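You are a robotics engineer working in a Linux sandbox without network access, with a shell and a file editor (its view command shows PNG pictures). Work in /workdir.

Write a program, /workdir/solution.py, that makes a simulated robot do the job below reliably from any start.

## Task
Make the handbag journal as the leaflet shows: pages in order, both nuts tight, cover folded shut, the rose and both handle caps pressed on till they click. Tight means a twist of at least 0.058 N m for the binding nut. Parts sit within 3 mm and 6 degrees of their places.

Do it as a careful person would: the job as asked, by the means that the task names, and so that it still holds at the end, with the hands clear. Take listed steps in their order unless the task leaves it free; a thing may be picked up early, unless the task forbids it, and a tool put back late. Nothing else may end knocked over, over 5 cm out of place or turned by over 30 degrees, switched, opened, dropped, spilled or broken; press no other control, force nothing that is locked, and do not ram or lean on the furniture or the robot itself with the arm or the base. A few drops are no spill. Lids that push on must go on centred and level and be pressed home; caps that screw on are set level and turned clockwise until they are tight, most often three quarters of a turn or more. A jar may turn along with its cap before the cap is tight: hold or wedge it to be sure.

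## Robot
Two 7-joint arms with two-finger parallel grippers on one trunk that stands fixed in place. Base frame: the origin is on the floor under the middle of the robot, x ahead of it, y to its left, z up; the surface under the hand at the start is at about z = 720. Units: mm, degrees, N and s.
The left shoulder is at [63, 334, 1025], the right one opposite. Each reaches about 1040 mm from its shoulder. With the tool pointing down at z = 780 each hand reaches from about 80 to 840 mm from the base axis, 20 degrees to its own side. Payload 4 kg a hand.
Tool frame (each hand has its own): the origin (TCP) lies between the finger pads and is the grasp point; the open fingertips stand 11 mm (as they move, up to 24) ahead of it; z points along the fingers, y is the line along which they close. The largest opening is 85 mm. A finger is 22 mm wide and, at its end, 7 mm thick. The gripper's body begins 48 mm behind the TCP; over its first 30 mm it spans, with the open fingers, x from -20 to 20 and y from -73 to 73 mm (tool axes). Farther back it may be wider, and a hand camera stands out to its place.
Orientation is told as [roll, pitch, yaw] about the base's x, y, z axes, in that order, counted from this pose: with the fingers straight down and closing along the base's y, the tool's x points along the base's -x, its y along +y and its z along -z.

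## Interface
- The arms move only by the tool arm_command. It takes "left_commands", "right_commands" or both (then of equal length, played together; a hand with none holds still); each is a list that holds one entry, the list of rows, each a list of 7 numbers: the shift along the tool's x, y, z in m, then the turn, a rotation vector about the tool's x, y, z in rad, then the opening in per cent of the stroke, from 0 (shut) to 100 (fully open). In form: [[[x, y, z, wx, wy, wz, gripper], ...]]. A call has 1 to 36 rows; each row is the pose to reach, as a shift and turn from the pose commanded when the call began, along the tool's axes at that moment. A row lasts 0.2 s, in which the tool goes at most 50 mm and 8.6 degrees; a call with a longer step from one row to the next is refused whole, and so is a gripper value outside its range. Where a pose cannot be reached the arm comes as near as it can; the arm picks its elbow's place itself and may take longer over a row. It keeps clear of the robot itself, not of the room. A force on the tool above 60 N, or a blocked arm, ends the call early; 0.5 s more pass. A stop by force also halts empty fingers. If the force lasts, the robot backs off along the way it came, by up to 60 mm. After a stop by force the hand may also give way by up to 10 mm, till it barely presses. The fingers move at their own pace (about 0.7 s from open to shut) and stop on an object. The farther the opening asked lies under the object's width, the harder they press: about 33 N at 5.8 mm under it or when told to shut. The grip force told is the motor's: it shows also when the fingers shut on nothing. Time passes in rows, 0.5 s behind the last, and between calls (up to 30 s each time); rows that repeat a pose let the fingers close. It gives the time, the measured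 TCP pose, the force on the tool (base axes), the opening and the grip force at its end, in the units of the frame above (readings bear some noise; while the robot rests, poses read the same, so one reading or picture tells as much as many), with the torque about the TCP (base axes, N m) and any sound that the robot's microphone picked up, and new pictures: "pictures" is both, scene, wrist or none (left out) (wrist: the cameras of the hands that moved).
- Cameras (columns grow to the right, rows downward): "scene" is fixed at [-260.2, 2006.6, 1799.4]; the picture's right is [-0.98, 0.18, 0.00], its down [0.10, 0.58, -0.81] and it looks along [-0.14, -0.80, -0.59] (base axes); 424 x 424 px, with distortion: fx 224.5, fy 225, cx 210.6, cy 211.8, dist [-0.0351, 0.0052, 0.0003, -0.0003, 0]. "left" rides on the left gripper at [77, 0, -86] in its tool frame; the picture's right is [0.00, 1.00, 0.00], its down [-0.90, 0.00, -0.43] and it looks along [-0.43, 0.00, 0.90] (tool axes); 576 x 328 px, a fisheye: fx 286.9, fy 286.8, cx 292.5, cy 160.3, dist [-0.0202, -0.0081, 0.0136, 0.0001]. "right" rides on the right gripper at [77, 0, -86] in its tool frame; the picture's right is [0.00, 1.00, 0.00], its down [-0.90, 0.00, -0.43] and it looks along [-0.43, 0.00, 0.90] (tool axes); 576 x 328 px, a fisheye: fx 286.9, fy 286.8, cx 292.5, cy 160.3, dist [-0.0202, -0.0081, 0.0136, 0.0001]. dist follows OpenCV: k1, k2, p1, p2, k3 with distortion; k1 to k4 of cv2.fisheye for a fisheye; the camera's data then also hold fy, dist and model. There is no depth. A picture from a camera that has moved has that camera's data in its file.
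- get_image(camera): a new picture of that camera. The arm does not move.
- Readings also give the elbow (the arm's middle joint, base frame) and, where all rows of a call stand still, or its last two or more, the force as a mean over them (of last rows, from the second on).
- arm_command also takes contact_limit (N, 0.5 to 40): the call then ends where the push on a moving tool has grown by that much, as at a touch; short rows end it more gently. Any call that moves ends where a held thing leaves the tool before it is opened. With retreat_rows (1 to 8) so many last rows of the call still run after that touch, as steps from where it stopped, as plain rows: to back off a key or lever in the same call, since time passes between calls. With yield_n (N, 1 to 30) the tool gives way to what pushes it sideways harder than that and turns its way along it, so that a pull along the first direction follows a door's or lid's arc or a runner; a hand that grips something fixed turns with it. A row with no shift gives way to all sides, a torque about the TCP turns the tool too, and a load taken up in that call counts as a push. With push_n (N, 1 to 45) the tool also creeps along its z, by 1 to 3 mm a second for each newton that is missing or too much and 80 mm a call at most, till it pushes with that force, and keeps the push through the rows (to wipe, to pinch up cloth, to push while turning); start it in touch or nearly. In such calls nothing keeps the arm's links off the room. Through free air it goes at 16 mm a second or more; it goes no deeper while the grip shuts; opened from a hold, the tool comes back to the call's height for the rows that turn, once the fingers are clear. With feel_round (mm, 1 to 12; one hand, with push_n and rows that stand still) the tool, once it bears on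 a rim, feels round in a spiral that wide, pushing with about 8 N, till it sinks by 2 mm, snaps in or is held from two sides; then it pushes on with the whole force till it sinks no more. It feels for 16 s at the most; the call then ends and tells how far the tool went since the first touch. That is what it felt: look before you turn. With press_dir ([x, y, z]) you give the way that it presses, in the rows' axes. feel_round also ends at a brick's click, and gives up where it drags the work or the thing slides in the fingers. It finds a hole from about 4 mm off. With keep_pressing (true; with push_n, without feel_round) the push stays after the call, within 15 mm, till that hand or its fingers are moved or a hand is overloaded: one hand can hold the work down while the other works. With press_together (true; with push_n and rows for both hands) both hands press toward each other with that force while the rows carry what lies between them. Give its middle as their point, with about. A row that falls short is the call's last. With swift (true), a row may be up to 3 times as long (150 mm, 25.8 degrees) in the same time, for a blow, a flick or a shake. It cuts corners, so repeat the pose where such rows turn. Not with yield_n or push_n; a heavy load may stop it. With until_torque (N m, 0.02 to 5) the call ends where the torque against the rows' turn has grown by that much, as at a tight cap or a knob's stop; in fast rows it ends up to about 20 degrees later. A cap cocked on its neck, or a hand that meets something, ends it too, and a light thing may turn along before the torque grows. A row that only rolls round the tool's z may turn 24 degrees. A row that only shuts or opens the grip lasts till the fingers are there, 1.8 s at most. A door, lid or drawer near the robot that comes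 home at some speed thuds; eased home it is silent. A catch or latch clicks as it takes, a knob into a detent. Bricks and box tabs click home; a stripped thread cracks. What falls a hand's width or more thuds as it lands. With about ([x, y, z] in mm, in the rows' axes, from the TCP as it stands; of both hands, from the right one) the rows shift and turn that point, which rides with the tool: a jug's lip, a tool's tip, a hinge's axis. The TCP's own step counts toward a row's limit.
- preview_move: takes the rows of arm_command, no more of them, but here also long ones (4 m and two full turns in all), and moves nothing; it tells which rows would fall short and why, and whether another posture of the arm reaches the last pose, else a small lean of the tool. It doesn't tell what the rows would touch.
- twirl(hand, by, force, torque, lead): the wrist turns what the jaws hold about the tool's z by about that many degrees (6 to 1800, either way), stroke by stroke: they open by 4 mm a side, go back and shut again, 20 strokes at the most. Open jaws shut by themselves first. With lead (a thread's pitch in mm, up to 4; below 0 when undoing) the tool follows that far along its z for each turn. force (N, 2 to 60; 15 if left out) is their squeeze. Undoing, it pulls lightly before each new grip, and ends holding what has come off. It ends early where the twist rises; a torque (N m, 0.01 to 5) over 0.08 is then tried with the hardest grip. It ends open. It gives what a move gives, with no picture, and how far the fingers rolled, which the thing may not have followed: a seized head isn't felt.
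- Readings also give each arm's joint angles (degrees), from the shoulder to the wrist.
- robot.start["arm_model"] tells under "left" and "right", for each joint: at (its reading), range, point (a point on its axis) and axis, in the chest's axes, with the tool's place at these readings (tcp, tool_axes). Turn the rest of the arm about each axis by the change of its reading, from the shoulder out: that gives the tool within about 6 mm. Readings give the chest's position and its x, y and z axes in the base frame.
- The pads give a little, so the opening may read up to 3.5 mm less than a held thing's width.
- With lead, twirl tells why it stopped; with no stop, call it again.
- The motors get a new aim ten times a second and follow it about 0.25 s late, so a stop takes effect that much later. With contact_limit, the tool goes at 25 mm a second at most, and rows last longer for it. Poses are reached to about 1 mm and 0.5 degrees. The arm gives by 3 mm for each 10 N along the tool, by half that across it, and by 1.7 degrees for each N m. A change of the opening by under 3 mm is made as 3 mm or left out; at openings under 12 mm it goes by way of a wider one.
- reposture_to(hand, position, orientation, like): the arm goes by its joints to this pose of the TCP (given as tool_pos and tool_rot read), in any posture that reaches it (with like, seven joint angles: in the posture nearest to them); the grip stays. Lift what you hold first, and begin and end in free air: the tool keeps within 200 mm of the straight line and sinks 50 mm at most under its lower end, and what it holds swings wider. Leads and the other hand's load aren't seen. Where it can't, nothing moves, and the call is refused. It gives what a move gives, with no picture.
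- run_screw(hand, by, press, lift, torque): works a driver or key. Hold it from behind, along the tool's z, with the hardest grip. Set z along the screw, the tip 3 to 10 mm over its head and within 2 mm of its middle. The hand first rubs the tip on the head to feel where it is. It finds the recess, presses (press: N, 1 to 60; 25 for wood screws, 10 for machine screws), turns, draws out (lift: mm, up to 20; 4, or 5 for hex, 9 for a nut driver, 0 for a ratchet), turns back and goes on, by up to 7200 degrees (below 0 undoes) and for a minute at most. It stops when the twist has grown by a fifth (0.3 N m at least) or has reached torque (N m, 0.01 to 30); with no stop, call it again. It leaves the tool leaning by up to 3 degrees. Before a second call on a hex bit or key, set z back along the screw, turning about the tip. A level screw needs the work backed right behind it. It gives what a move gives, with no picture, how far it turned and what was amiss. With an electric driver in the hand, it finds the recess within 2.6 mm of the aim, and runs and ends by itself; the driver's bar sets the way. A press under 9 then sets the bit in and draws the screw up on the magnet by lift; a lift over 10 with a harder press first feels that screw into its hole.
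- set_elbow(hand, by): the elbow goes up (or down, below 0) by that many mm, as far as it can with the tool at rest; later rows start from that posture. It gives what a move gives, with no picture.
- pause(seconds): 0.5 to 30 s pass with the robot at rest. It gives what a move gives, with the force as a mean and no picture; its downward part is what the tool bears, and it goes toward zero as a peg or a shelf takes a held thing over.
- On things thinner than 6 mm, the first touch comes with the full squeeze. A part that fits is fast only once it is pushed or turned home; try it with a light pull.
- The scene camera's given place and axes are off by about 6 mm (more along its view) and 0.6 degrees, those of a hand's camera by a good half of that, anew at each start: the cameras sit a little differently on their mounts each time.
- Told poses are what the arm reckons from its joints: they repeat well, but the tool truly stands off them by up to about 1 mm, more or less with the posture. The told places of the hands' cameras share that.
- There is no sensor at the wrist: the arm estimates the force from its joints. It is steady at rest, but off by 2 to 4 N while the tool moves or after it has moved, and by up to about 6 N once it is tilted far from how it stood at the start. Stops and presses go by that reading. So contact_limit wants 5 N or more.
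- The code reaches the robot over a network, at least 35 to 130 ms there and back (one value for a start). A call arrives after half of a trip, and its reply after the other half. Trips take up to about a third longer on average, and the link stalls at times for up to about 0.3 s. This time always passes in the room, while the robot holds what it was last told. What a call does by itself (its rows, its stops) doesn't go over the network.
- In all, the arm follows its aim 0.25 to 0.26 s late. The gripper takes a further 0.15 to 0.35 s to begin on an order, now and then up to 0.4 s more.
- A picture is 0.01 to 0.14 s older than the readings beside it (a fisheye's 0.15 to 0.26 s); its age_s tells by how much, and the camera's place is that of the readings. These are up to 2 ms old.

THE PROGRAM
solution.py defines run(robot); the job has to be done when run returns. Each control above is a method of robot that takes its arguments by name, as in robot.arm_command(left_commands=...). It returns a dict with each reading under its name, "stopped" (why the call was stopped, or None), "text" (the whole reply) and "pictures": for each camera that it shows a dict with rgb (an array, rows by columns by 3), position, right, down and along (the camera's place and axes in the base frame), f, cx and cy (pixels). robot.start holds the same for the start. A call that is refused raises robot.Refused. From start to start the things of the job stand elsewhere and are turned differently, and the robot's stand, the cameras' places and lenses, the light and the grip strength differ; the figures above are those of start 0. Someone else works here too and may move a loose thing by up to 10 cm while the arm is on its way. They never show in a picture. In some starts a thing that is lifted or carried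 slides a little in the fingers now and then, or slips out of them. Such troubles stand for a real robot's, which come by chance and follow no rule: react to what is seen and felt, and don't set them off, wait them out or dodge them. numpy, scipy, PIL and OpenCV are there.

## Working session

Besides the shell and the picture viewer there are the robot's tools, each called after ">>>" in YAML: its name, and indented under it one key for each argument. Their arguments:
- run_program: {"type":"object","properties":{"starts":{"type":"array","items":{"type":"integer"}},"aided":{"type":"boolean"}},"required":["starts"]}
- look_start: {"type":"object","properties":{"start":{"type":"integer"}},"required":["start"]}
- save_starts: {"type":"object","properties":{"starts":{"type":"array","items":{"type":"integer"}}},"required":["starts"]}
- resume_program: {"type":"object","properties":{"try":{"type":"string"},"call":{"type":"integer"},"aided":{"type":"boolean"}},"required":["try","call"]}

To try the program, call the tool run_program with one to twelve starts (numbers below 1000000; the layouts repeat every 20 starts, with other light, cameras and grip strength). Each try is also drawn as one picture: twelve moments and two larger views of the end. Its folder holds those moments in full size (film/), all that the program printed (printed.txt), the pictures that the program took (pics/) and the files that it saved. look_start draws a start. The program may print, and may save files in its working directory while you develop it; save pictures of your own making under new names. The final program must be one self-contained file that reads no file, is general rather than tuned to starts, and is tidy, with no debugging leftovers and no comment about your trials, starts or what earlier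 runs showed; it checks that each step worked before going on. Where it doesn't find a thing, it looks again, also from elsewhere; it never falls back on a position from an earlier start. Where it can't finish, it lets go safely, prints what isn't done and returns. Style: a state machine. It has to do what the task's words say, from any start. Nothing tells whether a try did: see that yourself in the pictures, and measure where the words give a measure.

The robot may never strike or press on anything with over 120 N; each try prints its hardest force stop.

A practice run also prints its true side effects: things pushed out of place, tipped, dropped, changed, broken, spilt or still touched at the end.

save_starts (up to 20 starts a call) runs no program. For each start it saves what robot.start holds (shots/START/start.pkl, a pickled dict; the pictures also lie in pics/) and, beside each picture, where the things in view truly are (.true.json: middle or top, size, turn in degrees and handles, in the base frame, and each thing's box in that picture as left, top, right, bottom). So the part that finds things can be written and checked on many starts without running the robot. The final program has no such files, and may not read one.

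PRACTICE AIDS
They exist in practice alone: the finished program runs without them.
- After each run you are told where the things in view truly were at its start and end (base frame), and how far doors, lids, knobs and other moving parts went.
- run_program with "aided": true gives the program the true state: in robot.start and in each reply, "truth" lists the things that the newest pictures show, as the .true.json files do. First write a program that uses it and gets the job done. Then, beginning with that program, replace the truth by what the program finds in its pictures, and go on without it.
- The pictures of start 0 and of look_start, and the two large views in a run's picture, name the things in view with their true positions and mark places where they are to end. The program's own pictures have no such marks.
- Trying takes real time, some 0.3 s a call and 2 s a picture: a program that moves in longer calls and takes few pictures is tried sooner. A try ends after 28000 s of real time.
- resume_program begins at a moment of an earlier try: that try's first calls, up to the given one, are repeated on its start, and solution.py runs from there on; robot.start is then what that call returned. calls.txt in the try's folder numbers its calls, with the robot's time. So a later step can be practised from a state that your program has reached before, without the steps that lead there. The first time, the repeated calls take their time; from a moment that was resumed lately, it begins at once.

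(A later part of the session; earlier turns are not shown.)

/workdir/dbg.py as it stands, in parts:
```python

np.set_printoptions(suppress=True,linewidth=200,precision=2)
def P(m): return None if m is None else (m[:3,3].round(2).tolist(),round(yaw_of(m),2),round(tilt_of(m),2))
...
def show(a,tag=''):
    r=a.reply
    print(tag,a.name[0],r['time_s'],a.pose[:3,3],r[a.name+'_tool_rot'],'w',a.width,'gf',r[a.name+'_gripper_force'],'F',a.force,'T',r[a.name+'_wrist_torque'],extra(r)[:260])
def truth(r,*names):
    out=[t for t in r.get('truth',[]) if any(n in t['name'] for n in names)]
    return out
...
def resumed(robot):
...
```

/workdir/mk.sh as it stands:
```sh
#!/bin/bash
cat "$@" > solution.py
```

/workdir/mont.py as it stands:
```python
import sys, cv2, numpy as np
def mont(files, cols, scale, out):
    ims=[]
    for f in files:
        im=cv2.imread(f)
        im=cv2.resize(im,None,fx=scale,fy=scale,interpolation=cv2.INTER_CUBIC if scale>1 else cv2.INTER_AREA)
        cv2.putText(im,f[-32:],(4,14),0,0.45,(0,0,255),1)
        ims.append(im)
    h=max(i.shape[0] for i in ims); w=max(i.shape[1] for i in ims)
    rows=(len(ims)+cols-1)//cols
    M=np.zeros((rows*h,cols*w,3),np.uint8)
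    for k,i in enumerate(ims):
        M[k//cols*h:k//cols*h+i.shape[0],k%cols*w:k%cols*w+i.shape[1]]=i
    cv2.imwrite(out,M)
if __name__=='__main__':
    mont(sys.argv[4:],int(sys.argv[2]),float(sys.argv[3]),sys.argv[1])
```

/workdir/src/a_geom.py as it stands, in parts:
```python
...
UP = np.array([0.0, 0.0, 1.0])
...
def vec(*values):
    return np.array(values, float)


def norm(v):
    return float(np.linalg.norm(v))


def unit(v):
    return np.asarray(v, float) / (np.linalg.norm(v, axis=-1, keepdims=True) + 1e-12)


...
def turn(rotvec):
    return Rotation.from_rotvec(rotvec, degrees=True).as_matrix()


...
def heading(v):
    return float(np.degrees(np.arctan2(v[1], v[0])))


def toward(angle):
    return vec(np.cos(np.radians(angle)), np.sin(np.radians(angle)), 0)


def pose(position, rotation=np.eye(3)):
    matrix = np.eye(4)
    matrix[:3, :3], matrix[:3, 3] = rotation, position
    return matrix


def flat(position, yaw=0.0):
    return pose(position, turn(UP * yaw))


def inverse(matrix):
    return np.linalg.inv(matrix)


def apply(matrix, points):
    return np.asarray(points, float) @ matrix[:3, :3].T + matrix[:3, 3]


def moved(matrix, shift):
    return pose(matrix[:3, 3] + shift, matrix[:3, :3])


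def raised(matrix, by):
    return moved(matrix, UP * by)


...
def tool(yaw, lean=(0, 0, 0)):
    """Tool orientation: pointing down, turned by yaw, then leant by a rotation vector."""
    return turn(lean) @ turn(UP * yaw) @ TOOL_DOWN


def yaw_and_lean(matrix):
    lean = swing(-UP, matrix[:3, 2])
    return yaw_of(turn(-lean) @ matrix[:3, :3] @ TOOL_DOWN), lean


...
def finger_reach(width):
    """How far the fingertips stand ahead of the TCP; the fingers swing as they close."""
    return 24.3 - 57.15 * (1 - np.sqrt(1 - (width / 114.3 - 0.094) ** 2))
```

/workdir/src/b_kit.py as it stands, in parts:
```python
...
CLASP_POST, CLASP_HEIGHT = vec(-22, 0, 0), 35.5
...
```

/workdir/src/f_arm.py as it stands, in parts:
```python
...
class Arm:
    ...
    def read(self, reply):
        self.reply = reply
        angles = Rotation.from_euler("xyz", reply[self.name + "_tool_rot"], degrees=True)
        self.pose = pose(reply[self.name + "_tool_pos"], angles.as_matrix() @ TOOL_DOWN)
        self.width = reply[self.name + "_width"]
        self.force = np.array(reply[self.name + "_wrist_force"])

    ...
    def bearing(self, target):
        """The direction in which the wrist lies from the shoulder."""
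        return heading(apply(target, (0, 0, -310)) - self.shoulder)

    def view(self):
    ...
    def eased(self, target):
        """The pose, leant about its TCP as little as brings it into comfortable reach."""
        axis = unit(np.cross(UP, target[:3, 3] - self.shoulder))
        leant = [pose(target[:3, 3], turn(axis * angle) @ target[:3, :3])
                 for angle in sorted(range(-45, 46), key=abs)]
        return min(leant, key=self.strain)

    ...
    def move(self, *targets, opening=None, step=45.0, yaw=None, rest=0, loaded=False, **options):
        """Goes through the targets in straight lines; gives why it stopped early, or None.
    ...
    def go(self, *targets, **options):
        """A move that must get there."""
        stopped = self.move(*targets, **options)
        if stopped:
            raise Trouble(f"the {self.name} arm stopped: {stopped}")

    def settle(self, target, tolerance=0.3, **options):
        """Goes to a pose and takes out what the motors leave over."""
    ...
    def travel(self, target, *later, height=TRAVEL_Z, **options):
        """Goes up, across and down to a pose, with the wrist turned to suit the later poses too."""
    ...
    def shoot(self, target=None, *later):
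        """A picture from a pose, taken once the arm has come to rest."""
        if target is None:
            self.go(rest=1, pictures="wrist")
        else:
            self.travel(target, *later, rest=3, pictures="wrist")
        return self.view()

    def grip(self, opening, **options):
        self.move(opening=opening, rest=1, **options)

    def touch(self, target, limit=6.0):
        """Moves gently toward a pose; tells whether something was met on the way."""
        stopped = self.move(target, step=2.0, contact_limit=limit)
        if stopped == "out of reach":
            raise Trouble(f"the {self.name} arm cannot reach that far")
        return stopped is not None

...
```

>>> resume_program:
  try: "runs/012_start6"
  call: 173
  aided: true

```text
start 6: the program ran to its end; ended at 550 s after 16 calls; force stops 0; side effects: hj cover is still touched; hj cover strip is still touched; hj cover flap is still touched; picture: runs/013_start6/film.png
truly, at the start (base frame, mm): journal cover middle [512.0, 49.0, 753.0], turned -90.0 degrees; board page middle [347.0, 70.0, 735.0], turned -90.0 degrees; board page middle [347.0, -115.0, 735.0], turned -90.0 degrees; board page middle [347.0, 255.0, 735.0], turned -90.0 degrees; board page middle [347.0, -22.0, 735.0], turned -90.0 degrees; board page middle [347.0, 163.0, 735.0], turned -90.0 degrees; bead handle middle [492.0, -233.0, 738.0], turned -90.0 degrees; binding nut middle [339.0, 335.0, 730.0], turned 73.0 degrees; binding nut middle [590.0, 316.0, 730.0], turned -96.0 degrees; rose button middle [308.0, 392.0, 732.0], turned 0.0 degrees; handle cap middle [263.0, -363.0, 726.0], turned -38.0 degrees; handle cap middle [294.0, -292.0, 732.0], turned 83.0 degrees; journal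 cover flap middle [512.0, -58.0, 735.0], turned to -0.0 degrees (shut 90.0, open 0.0); journal cover top strip middle [512.0, -16.0, 735.0], turned to -0.0 degrees (shut 90.0, open 0.0); journal cover front panel middle [512.0, 172.0, 735.0], turned to -0.0 degrees (shut 90.0, open 0.0); handle rest middle [492.0, -246.0, 730.0], turned -90.0 degrees
truly, at the end (base frame, mm): journal cover middle [515.0, 49.0, 753.0], turned -91.0 degrees; board page middle [516.0, 70.0, 737.0], turned -90.0 degrees; board page middle [516.0, 70.0, 740.0], turned -90.0 degrees; board page middle [516.0, 70.0, 743.0], turned -90.0 degrees; board page middle [516.0, 70.0, 746.0], turned -90.0 degrees; board page middle [516.0, 70.0, 749.0], turned -90.0 degrees; bead handle middle [492.0, -233.0, 738.0], turned -90.0 degrees; binding nut middle [481.0, 89.0, 754.0], turned 174.0 degrees; binding nut middle [590.0, 316.0, 730.0], turned -96.0 degrees; rose button middle [308.0, 392.0, 732.0], turned 0.0 degrees; handle cap middle [294.0, -292.0, 732.0], turned 83.0 degrees; journal cover flap middle [513.0, -58.0, 735.0], turned to 0.0 degrees (shut 90.0, open 0.0); journal cover top strip middle [514.0, -16.0, 735.0], turned to -0.0 degrees (shut 90.0, open 0.0); journal cover spine middle [516.0, 113.0, 735.0], turned to 0.3 degrees (shut 90.0, open 0.0); pressing block middle [513.0, 66.0, 730.0], turned -90.0 degrees; project board middle [442.0, 70.0, 723.0], turned -90.0 degrees
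truly, parts that move: journal cover flap turns from 90 (shut) to 0 (open) degrees: -0 at the start, -0 to 0.1 on the way, 0 at the end; journal cover top strip turns from 90 (shut) to 0 (open) degrees: -0 at the start, -0 to 0.5 on the way, -0 at the end; journal cover front panel turns from 90 (shut) to 0 (open) degrees: -0 at the start, -0.2 to -0 on the way, -0.2 at the end; journal cover spine turns from 90 (shut) to 0 (open) degrees: 0.1 at the start, 0.1 to 0.4 on the way, 0.3 at the end
0.06 457.5 -356.99581110346315 fingers rolled: 2.0|strokes: 2|stopped: the twist at the wrist rose to the torque asked for
[([515.0, 70.0, 749.0], -89.0), ([479.0, 89.0, 754.0], -155.0)]
0.075 469.0 -358.4952874710596 fingers rolled: 2.0|strokes: 2|stopped: the twist at the wrist rose to the torque asked for
[([515.0, 70.0, 749.0], -89.0), ([479.0, 89.0, 754.0], -156.0)]
0.09 480.2 -360.09528747105963 fingers rolled: 2.0|strokes: 2|stopped: the twist at the wrist rose to the torque asked for
[([515.0, 70.0, 749.0], -89.0), ([480.0, 89.0, 754.0], -158.0)]
0.11 492.4 -367.69424018392135 fingers rolled: 2.0|strokes: 2|stopped: the twist at the wrist rose to the torque asked for
[([515.0, 70.0, 749.0], -89.0), ([480.0, 89.0, 754.0], -165.0)]
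0.14 504.0 -371.29328019240114 fingers rolled: 2.0|strokes: 2|stopped: the twist at the wrist rose to the torque asked for
[([515.0, 70.0, 749.0], -89.0), ([479.0, 89.0, 754.0], -169.0)]
0.18 516.2 -392.0929311258444 fingers rolled: 11.0|strokes: 2|stopped: the twist at the wrist rose to the torque asked for
[([515.0, 70.0, 748.0], -90.0), ([480.0, 89.0, 754.0], 175.0)]
0.24 547.2 -401.8888289853882 fingers rolled: 37.0|strokes: 3|stopped: the grip shut on nothing
[([516.0, 70.0, 749.0], -90.0), ([590.0, 316.0, 730.0], -96.0)]
0.32 549.4 -401.8888289853882 fingers rolled: 0.0|strokes: 0|stopped: the jaws are shut, and hold nothing
[([516.0, 70.0, 749.0], -90.0), ([590.0, 316.0, 730.0], -96.0)]
```

```bash
cd /workdir && for r in 007 008 009 010 011 012 013; do d=$(ls -d runs/${r}_*); echo $d $(stat -c '%y' $d/solution.py | cut -c12-19) first $(ls -tr --time-style=+%T -l $d/pics/*.png | head -1 | awk '{print $6}') last $(ls -t --time-style=+%T -l $d/pics/*.png | head -1 | awk '{print $6}') end $(stat -c '%y' $d/film.png | cut -c12-19) $(tail -1 $d/calls.txt); done; ls -l --time-style=+%T runs/012_start6/pics/*.png runs/013_start6/pics/*.png | awk '{print $6,$7}'; nproc; free -g | head -2
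```

```text
runs/007_start6 23:12:50 first 00:00:00 last 00:00:00 end 00:00:00 69 124.8 s arm_command
runs/008_start6 23:18:09 first 00:00:00 last 00:00:00 end 00:00:00 32 88.1 s arm_command
runs/009_start6 23:20:18 first 00:00:00 last 00:00:00 end 00:00:00 142 234.0 s arm_command
runs/010_start6 23:28:14 first 00:00:00 last 00:00:00 end 00:00:00 158 256.0 s arm_command
runs/011_start6 23:33:00 first 00:00:00 last 00:00:00 end 00:00:00 158 275.5 s get_image
runs/012_start6 23:35:49 first 00:00:00 last 00:00:00 end 00:00:00 174 450.4 s arm_command
runs/013_start6 00:00:48 first 00:00:00 last 00:00:00 end 00:00:00 189 549.5 s get_image
00:00:00 runs/012_start6/pics/190_left.png
00:00:00 runs/012_start6/pics/199_left.png
00:00:00 runs/012_start6/pics/202_left.png
00:00:00 runs/012_start6/pics/205_left.png
00:00:00 runs/012_start6/pics/208_left.png
00:00:00 runs/012_start6/pics/211_left.png
00:00:00 runs/012_start6/pics/214_left.png
00:00:00 runs/013_start6/pics/215_left.png
00:00:00 runs/013_start6/pics/217_left.png
00:00:00 runs/013_start6/pics/219_left.png
00:00:00 runs/013_start6/pics/222_left.png
00:00:00 runs/013_start6/pics/224_left.png
00:00:00 runs/013_start6/pics/226_left.png
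00:00:00 runs/013_start6/pics/229_left.png
00:00:00 runs/013_start6/pics/232_left.png
00:00:00 runs/013_start6/pics/234_left.png
2
               total        used        free      shared  buff/cache   available
Mem:               3           0           3           0           0           3
```

```bash
cd /workdir && cat m3.py; cat runs/006_start6/printed.txt | cut -c1-230 | head -60
```

```text
import cv2,numpy as np
from scipy.optimize import least_squares
from scipy import ndimage as ni
M=cv2.imread('cover_ortho.png')[...,::-1].astype(np.float32); x0,y0,res=425,-95,0.2
def patch(x,y,r=17,s=.1):
    X,Y=np.meshgrid(np.arange(-r,r+s/2,s),np.arange(-r,r+s/2,s),indexing='ij')
    return cv2.remap(M,((y+Y-y0)/res).astype(np.float32),((x+X-x0)/res).astype(np.float32),cv2.INTER_CUBIC)
def sym(x,y,r):
    def f(p):
        P=patch(x+p[0],y+p[1],r,.4); a=P[...,0]-P[...,1]; return (a-a[::-1,::-1]).ravel()
    S=least_squares(f,[0,0],diff_step=None,x_scale=1,loss='soft_l1',f_scale=10,jac=lambda p:np.stack([(f(p+d)-f(p-d))/.4 for d in np.eye(2)*.2],1))
    return x+S.x[0],y+S.x[1]
rings=[(465.4,5,6),(465.3,67.3,9),(496.4,36.2,9),(527.4,5.3,6),(527.3,67.3,9),(558.3,36.3,9),(464.6,130,5),(464.4,192,6),(495.5,161,9),(526.6,130,5),(526.5,192,5),(557.4,161,9),(501,-62.6,3)]
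pinks=[(496.4,5,7),(465.4,36.2,9),(527.4,36.2,9),(496.4,67.3,9),(558.3,67.3,9),(558.3,5,5),(464.5,161,9),(526.5,161,9),(495.5,192,7),(557.4,192,8),(470,-62.6,6),(532,-62.6,9)]
R=[sym(*p) for p in rings]; P=[sym(*p) for p in pinks]
print(np.round(R,2).tolist()); print(np.round(P,2).tolist()); print(sym(512,197,7),sym(512.4,-60.6,7))
a=np.median([patch(*R[i]) for i in (1,2,4,8,11)],0); b=np.median([patch(*P[i]) for i in (1,2,3,6,7)],0)
I=np.hstack([a,b]); rg=np.clip(128+(I[...,0]-I[...,1])*1.3,0,255)
cv2.imwrite('view/a.png',np.hstack([I[...,::-1],np.dstack([rg]*3)]))
X,Y=np.meshgrid(np.arange(-17,17.05,.1),np.arange(-17,17.05,.1)); r=np.hypot(X,Y)
for im in (a,b): print([int((im[...,0]-im[...,1])[abs(r-k)<.3].mean()) for k in range(17)])
40 100 corner z [499.8 291.7 722.7] False [-8.1, 51.9, 12.7, 104.8, -60.2, 58.6, -114.2]
50 100 corner z [500.5 291.6 719.6] False [-15.0, 57.0, 10.2, 100.8, -60.5, 66.9, -109.7]
60 100 corner z [500.6 289.4 724.9] False [-21.0, 62.5, 7.5, 96.1, -60.0, 75.9, -107.2]
45 40 corner z [499.9 288.9 724.9] False [-14.2, 55.8, 12.3, 100.9, -58.8, 64.9, -111.0]
 r 30.4 [511.8 -32.1 763.4] [45.1, 0.0, 0.0] w 0.0 gf 25.3 F [ 0.1 -0.9  3.1] T [-0.18 -0.05  0.1 ] 
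 r 32.0 [511.9 -32.2 755.4] [45.1, 0.0, 0.0] w 0.0 gf 26.2 F [ 1.1 -0.5  6.2] T [-0.18  0.27  0.3 ] 
 r 32.8 [512.  -32.2 755.3] [45.1, -0.1, 0.0] w 0.0 gf 25.8 F [ 0.7 -1.   9.4] T [-0.17  0.27  0.3 ] 
 l 35.8 [511.9 215.8 771.5] [-50.0, -0.3, -0.2] w 84.9 gf 0.1 F [ 2.4  2.3 -0.7] T [-0.5   0.28 -0.08] 
 l 37.3 [511.5 202.5 771.5] [-49.9, -0.3, -0.2] w 84.9 gf 0.0 F [2.4 1.7 0. ] T [-0.22  0.34 -0.21] 
 l 39.5 [512.  164.2 821.6] [-49.9, -0.3, -0.2] w 84.9 gf 0.4 F [ 1.8  0.9 -0.5] T [-0.44  0.31 -0.23] 
     journal cover [512.0, 45.0, 761.0] -90.0 10 
     journal cover top strip [512.0, -16.0, 735.0]   9.6
     journal cover flap [512.0, -58.0, 735.0]   0.1
     journal cover front panel [512.0, 164.0, 782.0]   8.0
     journal cover spine [512.0, 111.0, 756.0]   9.8
 l 41.3 [510.9  81.3 858.1] [-49.8, -0.3, -0.2] w 84.9 gf 0.6 F [ 2.2  0.7 -0.7] T [-0.2   0.33 -0.09] 
     journal cover [512.0, 46.0, 760.0] -90.0 8 
     journal cover top strip [513.0, -16.0, 735.0]   8.3
     journal cover flap [512.0, -58.0, 735.0]   0.1
     journal cover front panel [512.0, 100.0, 821.0]   8.4
     journal cover spine [512.0, 101.0, 762.0]   75.3
 l 43.3 [511.3  26.5 819.8] [-49.8, -0.3, -0.3] w 84.9 gf 0.6 F [2.8 2.3 0.4] T [-0.41  0.41 -0.15] 
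     journal cover [513.0, 49.0, 753.0] -90.0 0 
     journal cover top strip [513.0, -16.0, 735.0]   -0.0
     journal cover flap [512.0, -58.0, 735.0]   0.1
     journal cover front panel [513.0, 48.0, 776.0]   45.2
 l 44.7 [512.2  26.5 804.6] [-49.5, -0.2, 0.0] w 85.6 gf 0.7 F [0.7 5.4 4.4] T [-0.05  0.12  0.01] 
     journal cover [513.0, 49.0, 752.0] -90.0 0 
     journal cover top strip [513.0, -16.0, 735.0]   -0.0
     journal cover flap [512.0, -58.0, 735.0]   0.1
     journal cover front panel [513.0, 45.0, 768.0]   56.4
 l 46.9 [511.   36.2 837.1] [-50.0, -0.1, -0.1] w 84.9 gf 0.2 F [ 1.1  0.8 -0.7] T [-0.42  0.09 -0.07] 
     journal cover [513.0, 49.0, 753.0] -90.0 0 
     journal cover top strip [513.0, -16.0, 735.0]   -0.0
     journal cover flap [513.0, -58.0, 735.0]   0.1
     journal cover front panel [513.0, 61.0, 791.0]   36.9
     journal cover [513.0, 49.0, 753.0] -90.0 0 
     journal cover top strip [513.0, -16.0, 735.0]   -0.0
     journal cover flap [513.0, -58.0, 735.0]   0.1
     journal cover front panel [513.0, 61.0, 791.0]   37.4
 l 54.1 [511.7  80.4 857.8] [-50.1, -0.2, -0.1] w 84.9 gf 0.1 F [ 1.3  3.3 -0.4] T [-0.53  0.12 -0.03] 
     journal cover [513.0, 49.0, 753.0] -90.0 0 
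     journal cover top strip [513.0, -16.0, 735.0]   -0.0
     journal cover flap [513.0, -58.0, 735.0]   0.1
     journal cover front panel [513.0, 102.0, 805.0]   29.5
```

```bash
cd /workdir && sed -n '/^def run/,$p' runs/006_start6/solution.py; python3 mont.py view/a.png 3 1 $(ls runs/006_start6/pics/*left.png | tail -9)
```

```text
def run(robot):
    L,Rr=Arm(robot,'left'),Arm(robot,'right')
    for a,g in ((40,100),(50,100),(60,100),(45,40)):
        w=g*.85; R=rpy(-a,0,0); off=R@[0,w/2+7,tip(w)]
        L.go(np.array([500,290,750])-off,R,g); L.go(np.array([500,290,745])-off);L.go()
        L.go(np.array([500,290,718])-off,step=2,contact_limit=5); print(a,g,'corner z',(L.mp+L.mR@[0,w/2+7,tip(w)]).round(1),L.short,L.q)
        L.go(L.p+[0,0,15])
    R=rpy(45,0,0); Rr.go([512,-60,800],R,0); Rr.go(np.array([512,-20,742])-R@[0,-7,24],R,0,pictures='wrist'); Rr.show()
    Rr.go(Rr.p+[0,0,-10],step=2,contact_limit=5); Rr.show()
    Rr.go(Rr.p+[0,0,-2]); Rr.show()
    R=rpy(-50,0,0); off=R@[0,42.5,tip(85)]
    def P(u,z): return np.array([512,49+u,734.8+z])-off
    L.go(P(185,10),R,100); L.go(P(185,-2.3),step=5,pictures='wrist'); L.show()
    L.go(P(172,-2.3),step=3,pictures='wrist'); L.show()
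    def arc(c,r,a): return P(c[0]+r*np.cos(np.radians(a)),c[1]+r*np.sin(np.radians(a)))
    A=(51,0);B=(51,26)
    def seg(pts):
        r=L.run([(p,R,L.g) for p in pts],pictures='wrist'); L.show(); truth(r,['cover'])
    seg([arc(A,r,a) for r,a in ((119,0),(116,2),(112,5),(108,10),(104,15),(100,20),(98,25),(96,30))])
    seg([arc(A,r,a) for r,a in ((94,40),(92,50),(90,60),(88,70),(86,80),(84,90))])
    seg([arc(B,58,a) for a in (100,110,120,130,140,150,160)])
    seg([arc(B,58,a) for a in (165,170,174,177)])
    seg([arc(B,58,a) for a in (170,160,150,140)])
    r=robot.pause(seconds=5); r=robot.get_image(camera='left'); truth(r,['cover'])
    seg([arc(B,58,a) for a in (130,120,110,100,90)])
```

View /workdir/view/a.png

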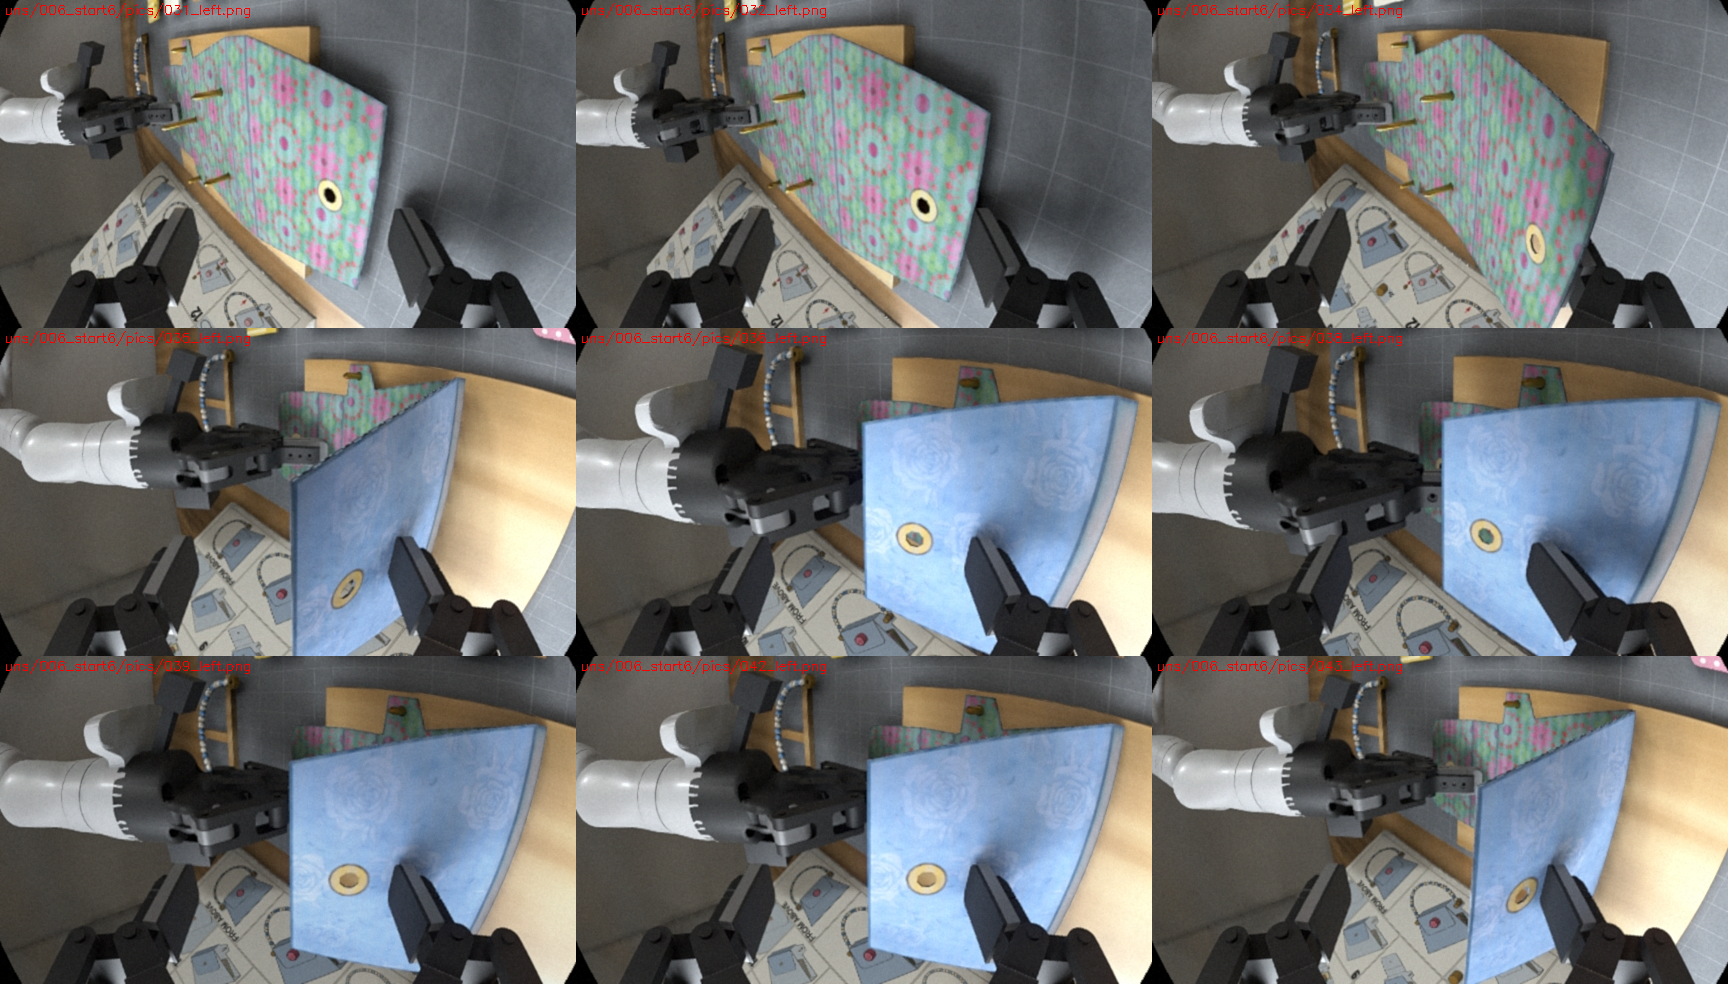

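```bash
cd /workdir && python3 - <<'E'
s=open('src/f_arm.py').read()
s=s.replace('''        """The direction in which the wrist lies from the shoulder."""
        return heading(apply(target, (0, 0, -310)) - self.shoulder)
''','''        """The direction of the forearm as the leant tool sees it; the last joint turns from there."""
        reach = apply(target, (0, 0, -310)) - self.shoulder
        bend = np.arccos(np.clip((norm(reach) ** 2 + 314 ** 2 - 421 ** 2) / (628 * norm(reach)), -1, 1))
        slope = min(bend - np.arcsin(unit(reach)[2]), 1.2)
        forearm = toward(heading(reach)) * np.cos(slope) - UP * np.sin(slope)
        return heading(turn(-yaw_and_lean(target)[1]) @ forearm)
''')
open('src/f_arm.py','w').write(s)
s=open('dbg.py').read()
s=s.replace("print(tag,a.name[0],r['time_s'],","print(tag,a.name[0],r['time_s'],'real',int(time.time()-T0),").replace("np.set_printoptions","import time\nT0=time.time()\nnp.set_printoptions")
s+='''def angles(a):
    r=a.robot.get_image(camera='scene'); T={t['name']:t for t in truth(a.reply,'cover','rose')+truth(r,'cover','rose')}
    print('   A:','; '.join(f"{n.replace('journal cover','c')} {t.get('now',(t['centre'],t.get('yaw'),t.get('tilt')))}" for n,t in T.items()))
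'''
open('dbg.py','w').write(s)
E
cat > e4.py <<'E'
def corner(cover,side,u,z,width,outer=False,v=0.0,lean=50):
    return cover@pose((u,v,z),tool(-90,(0,side*lean,0)))@pose((0,-side*(width/2+7*outer),-finger_reach(width)))
def arc(centre,side,r,a): return centre[0]+side*r*np.cos(np.radians(a)),centre[1]+r*np.sin(np.radians(a))
def run(robot):
    L,R=resumed(robot)
    cl,cr=flat((512.7,48.3,735.6),90),flat((512.1,46.8,735.6),90)
    L.travel(corner(cl,1,185,30,85),opening=85); show(L,'L ready'); print(L.yaw,L.reply['left_joint angles'])
    R.travel(corner(cr,-1,-44,15,0,True,v=25),opening=0); print(R.yaw,R.reply['right_joint angles'])
    print(R.touch(corner(cr,-1,-44,-3,0,True,v=25))); R.go(raised(R.aim,-1.5),loaded=True); show(R,'hold')
    L.go(corner(cl,1,185,10,85),step=15); L.settle(corner(cl,1,185,-3.1,85),step=5); L.go(corner(cl,1,172,-3.1,85),step=3)
    A,B=(51,-.8),(51,25.2)
    L.go(*[corner(cl,1,*arc(A,1,r,a),85) for r,a in ((119,0),(116,2),(112,5),(108,10),(104,15),(100,20),(98,25),(96,30),(94,40),(92,50),(90,60),(88,70),(86,80),(84,90))],rest=2,pictures='wrist'); show(L,'90'); angles(L)
    L.go(*[corner(cl,1,*arc(B,1,r,a),85) for r,a in ((54,100),(48,110),(42,120))],rest=2,pictures='wrist'); show(L,'120'); angles(L)
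    R.go(raised(R.aim,12),step=5); R.go(corner(cr,-1,-75,12,0,True,v=25)); print(R.touch(corner(cr,-1,-75,-3,0,True,v=25))); R.go(raised(R.aim,-1.5),loaded=True)
    for w in (60,35,12,0):
        L.go(corner(cl,1,*arc(B,1,34,135),w,True),opening=w,step=4,rest=2)
    L.shoot(); show(L,'shut'); angles(L)
    L.go(*[corner(cl,1,*arc(B,1,r,a),0,True) for r,a in ((35,142),(36,150),(37,157),(38,162))],step=3,rest=2,pictures='wrist'); show(L,'162'); angles(L)
    L.go(corner(cl,1,*arc(B,1,35,168),0,True),step=1,rest=2,pictures='wrist'); show(L,'168'); angles(L)
    print(L.touch(corner(cl,1,*arc(B,1,35,182),0,True))); L.shoot(); show(L,'down'); angles(L)
    print('corner',apply(inverse(cl)@L.pose,(0,7,finger_reach(0))))
E
./mk.sh src/[a-f]*.py dbg.py e4.py
```

```text
(no output)
```

>>> resume_program:
  try: "runs/009_start6"
  call: 142
  aided: true

```text
start 6: the program crashed; ended at 272 s after 21 calls; force stops 0; side effects: hj cover front is still touched; hj cover flap is still touched; picture: runs/014_start6/film.png
truly, at the start (base frame, mm): journal cover middle [512.0, 49.0, 753.0], turned -90.0 degrees; board page middle [347.0, 70.0, 735.0], turned -90.0 degrees; board page middle [347.0, -115.0, 735.0], turned -90.0 degrees; board page middle [347.0, 255.0, 735.0], turned -90.0 degrees; board page middle [347.0, -22.0, 735.0], turned -90.0 degrees; board page middle [347.0, 163.0, 735.0], turned -90.0 degrees; bead handle middle [492.0, -233.0, 738.0], turned -90.0 degrees; binding nut middle [339.0, 335.0, 730.0], turned 73.0 degrees; binding nut middle [590.0, 316.0, 730.0], turned -96.0 degrees; rose button middle [308.0, 392.0, 732.0], turned 0.0 degrees; handle cap middle [263.0, -363.0, 726.0], turned -38.0 degrees; handle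 cap middle [294.0, -292.0, 732.0], turned 83.0 degrees; journal cover flap middle [512.0, -58.0, 735.0], turned to -0.0 degrees (shut 90.0, open 0.0); journal cover top strip middle [512.0, -16.0, 735.0], turned to -0.0 degrees (shut 90.0, open 0.0); journal cover front panel middle [512.0, 172.0, 735.0], turned to -0.0 degrees (shut 90.0, open 0.0); handle rest middle [492.0, -246.0, 730.0], turned -90.0 degrees
truly, at the end (base frame, mm): journal cover middle [513.0, 49.0, 753.0], turned -90.0 degrees; board page middle [512.0, 70.0, 737.0], turned -90.0 degrees; board page middle [513.0, 70.0, 740.0], turned -90.0 degrees; board page middle [513.0, 70.0, 743.0], turned -91.0 degrees; board page middle [513.0, 70.0, 746.0], turned -90.0 degrees; board page middle [512.0, 69.0, 749.0], turned -90.0 degrees; bead handle middle [492.0, -233.0, 738.0], turned -90.0 degrees; binding nut middle [339.0, 335.0, 730.0], turned 73.0 degrees; rose button middle [308.0, 392.0, 732.0], turned 0.0 degrees; handle cap middle [263.0, -363.0, 726.0], turned -38.0 degrees; handle cap middle [294.0, -292.0, 732.0], turned 83.0 degrees; journal cover front panel middle [513.0, 68.0, 791.0], turned to 52.8 degrees (shut 90.0, open 0.0); journal cover flap middle [513.0, -58.0, 735.0], turned to 0.0 degrees (shut 90.0, open 0.0); journal cover top strip middle [513.0, -16.0, 735.0], turned to -0.0 degrees (shut 90.0, open 0.0); journal cover spine middle [513.0, 101.0, 748.0], turned to 85.3 degrees (shut 90.0, open 0.0); pressing block middle [513.0, 66.0, 730.0], turned -90.0 degrees
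truly, parts that move: journal cover flap turns from 90 (shut) to 0 (open) degrees: -0 at the start, -0 to -0 on the way, 0 at the end; journal cover top strip turns from 90 (shut) to 0 (open) degrees: -0 at the start, -0 to -0 on the way, -0 at the end; journal cover front panel turns from 90 (shut) to 0 (open) degrees: -0 at the start, -0 to 52.8 on the way, 52.8 at the end; journal cover spine turns from 90 (shut) to 0 (open) degrees: 0 at the start, 0 to 101.8 on the way, 85.3 at the end
L ready l 240.5 real 3 [511.8 214.4 804.5] [-50.0, 0.3, -0.2] w 85.2 gf 0.1 F [ 1.8  1.7 -0.2] T [-0.45, 0.2, 0.01] 
0.0 [-24.6, 53.1, -14.6, 101.7, -47.9, 52.7, -126.8]
-360.0 [14.1, 54.4, 5.0, 108.4, -87.5, 52.8, -112.6]
False
hold r 251.3 real 15 [487.4 -11.1 754.7] [50.2, 0.0, 0.1] w 0.0 gf 26.7 F [-1.8 -2.1  7.7] T [-0.08, 0.02, 0.05] 
90 l 261.1 real 63 [512.6  80.9 858.4] [-50.1, -0.2, 0.2] w 85.2 gf 0.0 F [ 2.1  1.4 -0.7] T [-0.26, 0.19, -0.11] 
   A: c ([512.0, 49.0, 753.0], -90.0, 0); c top strip 0.0; c front panel 9.2; c flap -0.0; c spine 83.6
120 l 262.8 real 75 [512.5  59.7 836.9] [-50.1, -0.3, 0.2] w 85.2 gf 0.2 F [2.6 1.9 0.3] T [-0.17, 0.29, 0.12] 
   A: c ([512.0, 49.0, 753.0], -90.0, 0); c top strip 0.0; c front panel 12.3; c flap -0.0; c spine 101.3
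False
Traceback (most recent call last):
  File "solution.py", line 696, in run
    L.go(corner(cl,1,*arc(B,1,34,135),w,True),opening=w,step=4,rest=2)
    ~~~~^^^^^^^^^^^^^^^^^^^^^^^^^^^^^^^^^^^^^^^^^^^^^^^^^^^^^^^^^^^^^^
  File "solution.py", line 607, in go
    raise Trouble(f"the {self.name} arm stopped: {stopped}")
<run_path>.Trouble: the left arm stopped: stopped in row 6 (left hand): the held thing left the tool; the commanded pose is now the measured one
```

```bash
cd /workdir && tail -12 runs/014_start6/calls.txt; cat > e5.py <<'E'
def corner(cover,side,u,z,width,outer=False,v=0.0,lean=50):
    return cover@pose((u,v,z),tool(-90,(0,side*lean,0)))@pose((0,-side*(width/2+7*outer),-finger_reach(width)))
def spot(side,s,t,d):
    w=26 if side>0 else 28
    p=vec(51,-.8,0)+w*toward(s)+d*toward(t)+.8*toward(t-90)
    return side*p[0],p[1]
def run(robot):
    L,R=resumed(robot); L.opening=85; R.opening=0
    cl,cr=flat((512.7,48.3,735.6),90),flat((512.1,46.8,735.6),90)
    L.go(*[corner(cl,1,*spot(1,101,t,d),85,t>130) for t,d in ((120,38),(130,32),(140,28),(150,26))],step=8,rest=2,pictures='wrist'); show(L,'150'); angles(L)
    for w in (60,35,12,0):
        print(L.move(corner(cl,1,*spot(1,101,148,26),w,True),opening=w,step=3,rest=1))
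    L.shoot(); show(L,'shut'); angles(L)
    L.go(corner(cl,1,*spot(1,101,163,26),0,True),step=2,rest=2,pictures='wrist'); show(L,'163'); angles(L)
    L.go(corner(cl,1,*spot(1,89,166,26),0,True),step=1.5,rest=2,pictures='wrist'); show(L,'back'); angles(L)
    print(L.touch(raised(corner(cl,1,*spot(1,89,180,26),0,True),-5))); L.shoot(); show(L,'down'); angles(L)
    print('corner',apply(inverse(cl)@L.pose,(0,7,finger_reach(0))))
    L.go(raised(L.aim,-1),loaded=True)
    L.go(moved(L.aim,(0,3,0)),step=1,loaded=True,rest=2,pictures='wrist'); show(L,'drag'); angles(L)
    print('corner',apply(inverse(cl)@L.pose,(0,7,finger_reach(0))))
E
./mk.sh src/[a-f]*.py dbg.py e5.py
```

```text
152 255.7 s arm_command
153 257.3 s arm_command
154 261.1 s arm_command
155 261.2 s get_image
156 262.8 s arm_command
157 262.9 s get_image
158 264.1 s arm_command
159 264.9 s arm_command
160 267.0 s arm_command
161 267.8 s arm_command
162 269.6 s arm_command
163 271.6 s arm_command
```

>>> resume_program:
  try: "runs/014_start6"
  call: 161
  aided: true

```text
start 6: the program ran to its end; ended at 287 s after 18 calls; force stops 0; side effects: hj cover front is still touched; hj cover flap is still touched; picture: runs/015_start6/film.png
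truly, at the start (base frame, mm): journal cover middle [512.0, 49.0, 753.0], turned -90.0 degrees; board page middle [347.0, 70.0, 735.0], turned -90.0 degrees; board page middle [347.0, -115.0, 735.0], turned -90.0 degrees; board page middle [347.0, 255.0, 735.0], turned -90.0 degrees; board page middle [347.0, -22.0, 735.0], turned -90.0 degrees; board page middle [347.0, 163.0, 735.0], turned -90.0 degrees; bead handle middle [492.0, -233.0, 738.0], turned -90.0 degrees; binding nut middle [339.0, 335.0, 730.0], turned 73.0 degrees; binding nut middle [590.0, 316.0, 730.0], turned -96.0 degrees; rose button middle [308.0, 392.0, 732.0], turned 0.0 degrees; handle cap middle [263.0, -363.0, 726.0], turned -38.0 degrees; handle cap middle [294.0, -292.0, 732.0], turned 83.0 degrees; journal cover flap middle [512.0, -58.0, 735.0], turned to -0.0 degrees (shut 90.0, open 0.0); journal cover top strip middle [512.0, -16.0, 735.0], turned to -0.0 degrees (shut 90.0, open 0.0); journal cover front panel middle [512.0, 172.0, 735.0], turned to -0.0 degrees (shut 90.0, open 0.0); handle rest middle [492.0, -246.0, 730.0], turned -90.0 degrees
truly, at the end (base frame, mm): journal cover middle [513.0, 49.0, 753.0], turned -90.0 degrees; board page middle [512.0, 70.0, 737.0], turned -90.0 degrees; board page middle [513.0, 70.0, 740.0], turned -90.0 degrees; board page middle [513.0, 70.0, 743.0], turned -91.0 degrees; board page middle [513.0, 70.0, 746.0], turned -90.0 degrees; board page middle [512.0, 69.0, 749.0], turned -90.0 degrees; bead handle middle [492.0, -233.0, 738.0], turned -90.0 degrees; binding nut middle [339.0, 335.0, 730.0], turned 73.0 degrees; binding nut middle [590.0, 316.0, 730.0], turned -96.0 degrees; rose button middle [308.0, 392.0, 732.0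], turned 0.0 degrees; handle cap middle [263.0, -363.0, 726.0], turned -38.0 degrees; handle cap middle [294.0, -292.0, 732.0], turned 83.0 degrees; journal cover flap middle [513.0, -58.0, 735.0], turned to 0.0 degrees (shut 90.0, open 0.0); journal cover spine middle [513.0, 99.0, 747.0], turned to 96.7 degrees (shut 90.0, open 0.0); journal cover top strip middle [513.0, -16.0, 735.0], turned to -0.0 degrees (shut 90.0, open 0.0); journal cover front panel middle [513.0, 52.0, 767.0], turned to 75.3 degrees (shut 90.0, open 0.0)
truly, parts that move: journal cover flap turns from 90 (shut) to 0 (open) degrees: -0 at the start, -0 to -0 on the way, 0 at the end; journal cover top strip turns from 90 (shut) to 0 (open) degrees: -0 at the start, -0 to -0 on the way, -0 at the end; journal cover front panel turns from 90 (shut) to 0 (open) degrees: -0 at the start, -0 to 75.3 on the way, 75.3 at the end; journal cover spine turns from 90 (shut) to 0 (open) degrees: 0 at the start, 0 to 101.8 on the way, 96.7 at the end
150 l 269.8 real 109 [513.1  48.2 819. ] [-49.8, 0.2, -0.3] w 85.2 gf 0.0 F [2.3 1.9 0. ] T [-0.27, 0.34, -0.06] 
   A: c ([513.0, 49.0, 753.0], -90.0, 0); c front panel 46.3; c flap 0.0; c top strip -0.0; c spine 101.7
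None
None
None
None
shut l 277.5 real 157 [512.7  86.1 796.2] [-49.8, 0.1, -0.2] w 0.0 gf 25.8 F [2.5 1.2 0.4] T [-0.34, 0.04, 0.06] 
   A: c ([513.0, 49.0, 753.0], -90.0, 0); c front panel 43.3; c flap 0.0; c spine 101.7
163 l 279.4 real 166 [513.   82.9 790.2] [-49.8, 0.1, -0.2] w 0.0 gf 25.3 F [1.2 0.9 0.4] T [-0.22, 0.14, 0.0] 
   A: c ([513.0, 49.0, 753.0], -90.0, 0); c front panel 56.5; c flap 0.0; c spine 101.8
back l 281.3 real 177 [512.8  88.4 789.2] [-49.8, 0.2, -0.2] w 0.0 gf 25.4 F [1.4 1.4 1. ] T [-0.12, 0.01, -0.04] 
   A: c ([513.0, 49.0, 753.0], -90.0, 0); c flap 0.0; c front panel 54.0; c spine 101.7
True
down l 284.1 real 192 [512.7  87.7 783. ] [-49.8, 0.1, -0.2] w 0.0 gf 25.0 F [2.2 1.7 0.8] T [-0.56, 0.12, -0.08] 
   A: c ([513.0, 49.0, 753.0], -90.0, 0); c flap 0.0; c spine 101.7; c front panel 68.4
corner [25.55  0.08 26.53]
drag l 286.5 real 204 [512.8  90.4 782.2] [-50.0, 0.1, -0.3] w 0.0 gf 25.6 F [2.3 0.4 1.1] T [-0.66, 0.13, -0.17] 
   A: c ([513.0, 49.0, 753.0], -90.0, 0); c flap 0.0; c spine 96.7; c front panel 75.3
corner [28.18  0.01 25.78]
```

```bash
cd /workdir; python3 mont.py view/a.png 3 1 $(ls runs/015_start6/pics/*left.png | tail -6)
```

```text
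(no output)
```

View /workdir/view/a.png

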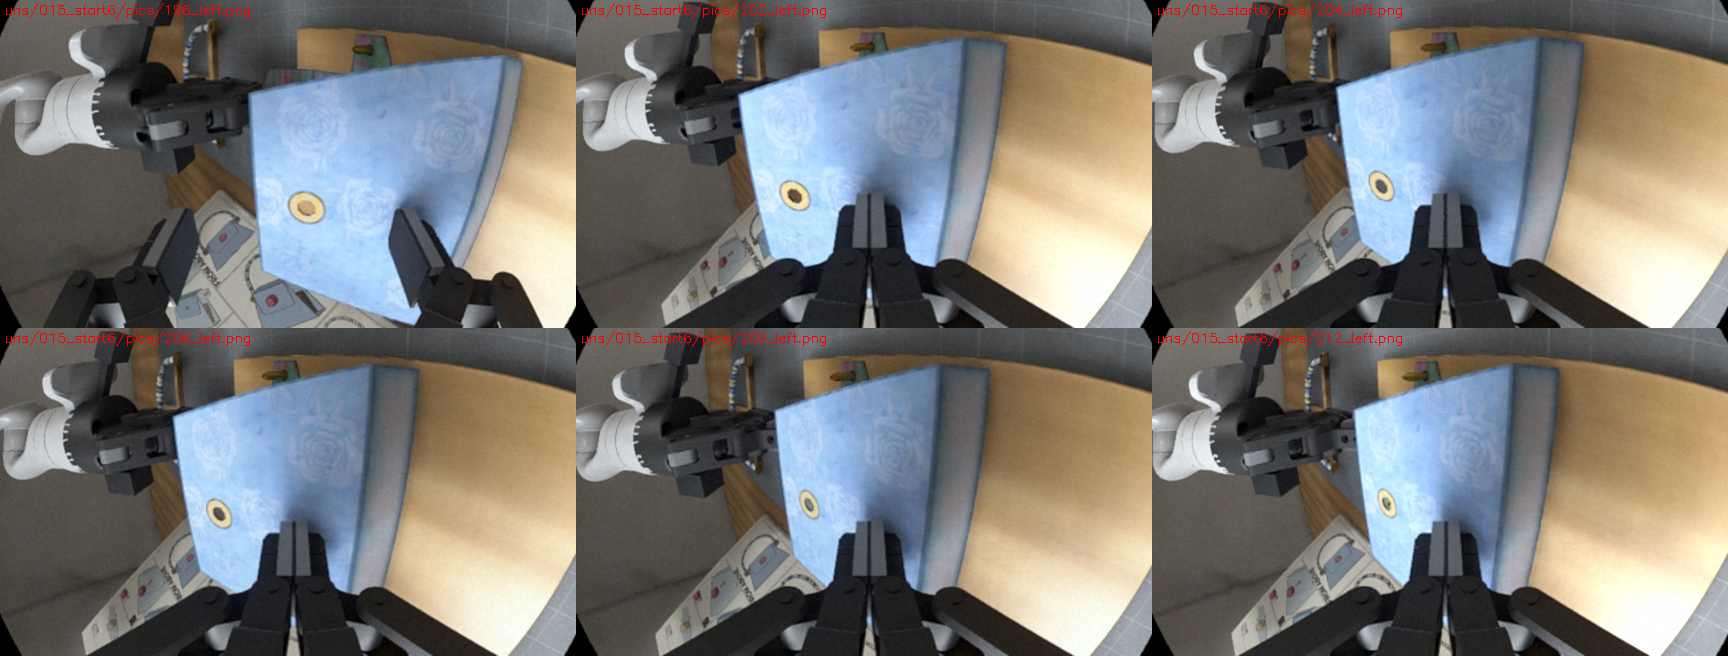

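```bash
cd /workdir
tail -2 runs/015_start6/calls.txt; cat > e6.py <<'E'
def corner(cover,side,u,z,width,outer=False,v=0.0,lean=50):
    return cover@pose((u,v,z),tool(-90,(0,side*lean,0)))@pose((0,-side*(width/2+4*outer),-finger_reach(width)))
def spot(side,s,t,d):
    w=26 if side>0 else 28
    p=vec(51,-.8,0)+w*toward(s)+d*toward(t)+.8*toward(t-90)
    return side*p[0],p[1]
def run(robot):
    L,R=resumed(robot); L.opening=0; R.opening=0
    cl,cr=flat((512.7,48.3,735.6),90),flat((512.1,46.8,735.6),90)
    L.go(moved(L.aim,(0,2,-1.5)),step=1,loaded=True)
    print(L.touch(moved(L.aim,(0,1,-6)))); L.shoot(); show(L,'down'); angles(L)
    print('corner',apply(inverse(cl)@L.pose,(0,4,finger_reach(0))))
    L.go(raised(L.aim,-.5),loaded=True)
    V=30; W=56
    def C(u,z,w,outer=False,lean=48): return corner(cr,-1,u,z,w,outer,V,lean)
    R.go(raised(R.aim,25),step=8); R.go(C(-146,25,W),opening=W); R.go(C(-146,6,W),step=10); R.settle(C(-146,-3.1,W),step=4); show(R,'low'); R.go(C(-134,-3.1,W),step=3,rest=1,pictures='wrist')
    R.go(*[C(*spot(-1,s,t,d),W) for s,t,d in ((2,2,53),(8,9,49),(16,18,45),(28,31,42),(42,46,39),(56,62,37),(70,77,35),(84,92,33))],step=10,rest=2,pictures='wrist'); show(R,'90'); angles(R)
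    print(R.move(*[C(*spot(-1,s,t,d),W,t>135) for s,t,d in ((95,107,30),(97,120,27),(97,135,24),(97,150,22))],step=5,rest=2,pictures='wrist')); show(R,'150'); angles(R)
    for w in (35,12,0):
        print(R.move(C(*spot(-1,97,148,22),w,True),opening=w,step=3,rest=1))
    R.shoot(); angles(R)
    print(R.touch(raised(C(*spot(-1,92,180,21),0,True),-4))); R.shoot(); show(R,'down'); angles(R)
    p=apply(inverse(cr)@R.pose,(0,-4,finger_reach(0))); print('corner',p)
    R.go(C(p[0],p[2]-.5,0,True,60),loaded=True,rest=2,pictures='wrist'); show(R,'lean'); angles(R)
    L.go(moved(L.aim,(0,15,15)),step=3,rest=3,pictures='wrist'); angles(L)
    L.go(moved(L.aim,(0,60,40)))
    rose=flat((308.7,391.5,726)); G=L.eased(pose((308.7,391.5,726+24+2.5),tool(-180))); print(yaw_and_lean(G))
    L.travel(raised(G,18),opening=42); L.settle(raised(G,14)); L.touch(G); L.grip(0,pictures='wrist'); show(L,'rose')
    held=inverse(L.pose)@rose
    L.go(raised(L.aim,30),step=10)
    top=apply(cl,CLASP_POST+UP*CLASP_HEIGHT)
    over=flat(top+UP*6,90)@inverse(held)
    L.travel(raised(over,25),height=840); show(L,'above'); L.settle(over,step=8); L.shoot(); show(L,'over')
    print(L.touch(raised(over,-18))); print('rose foot',apply(inverse(cl)@L.pose@held,(0,0,0))); show(L,'touch')
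    for k in range(8):
        s=L.move(raised(L.aim,-1.5),loaded=True,rest=1); show(L,'press'); print('rose foot',apply(inverse(cl)@L.pose@held,(0,0,0)))
        if s or 'click' in L.reply['text'] or L.force[2]>42: break
    L.shoot(); angles(L)
    L.grip(40); L.go(raised(L.aim,50),step=10); R.go(moved(R.aim,(0,-30,30)),step=5); L.shoot(); angles(L)
E
./mk.sh src/[a-f]*.py dbg.py e6.py
```

```text
178 286.5 s arm_command
179 286.6 s get_image
```

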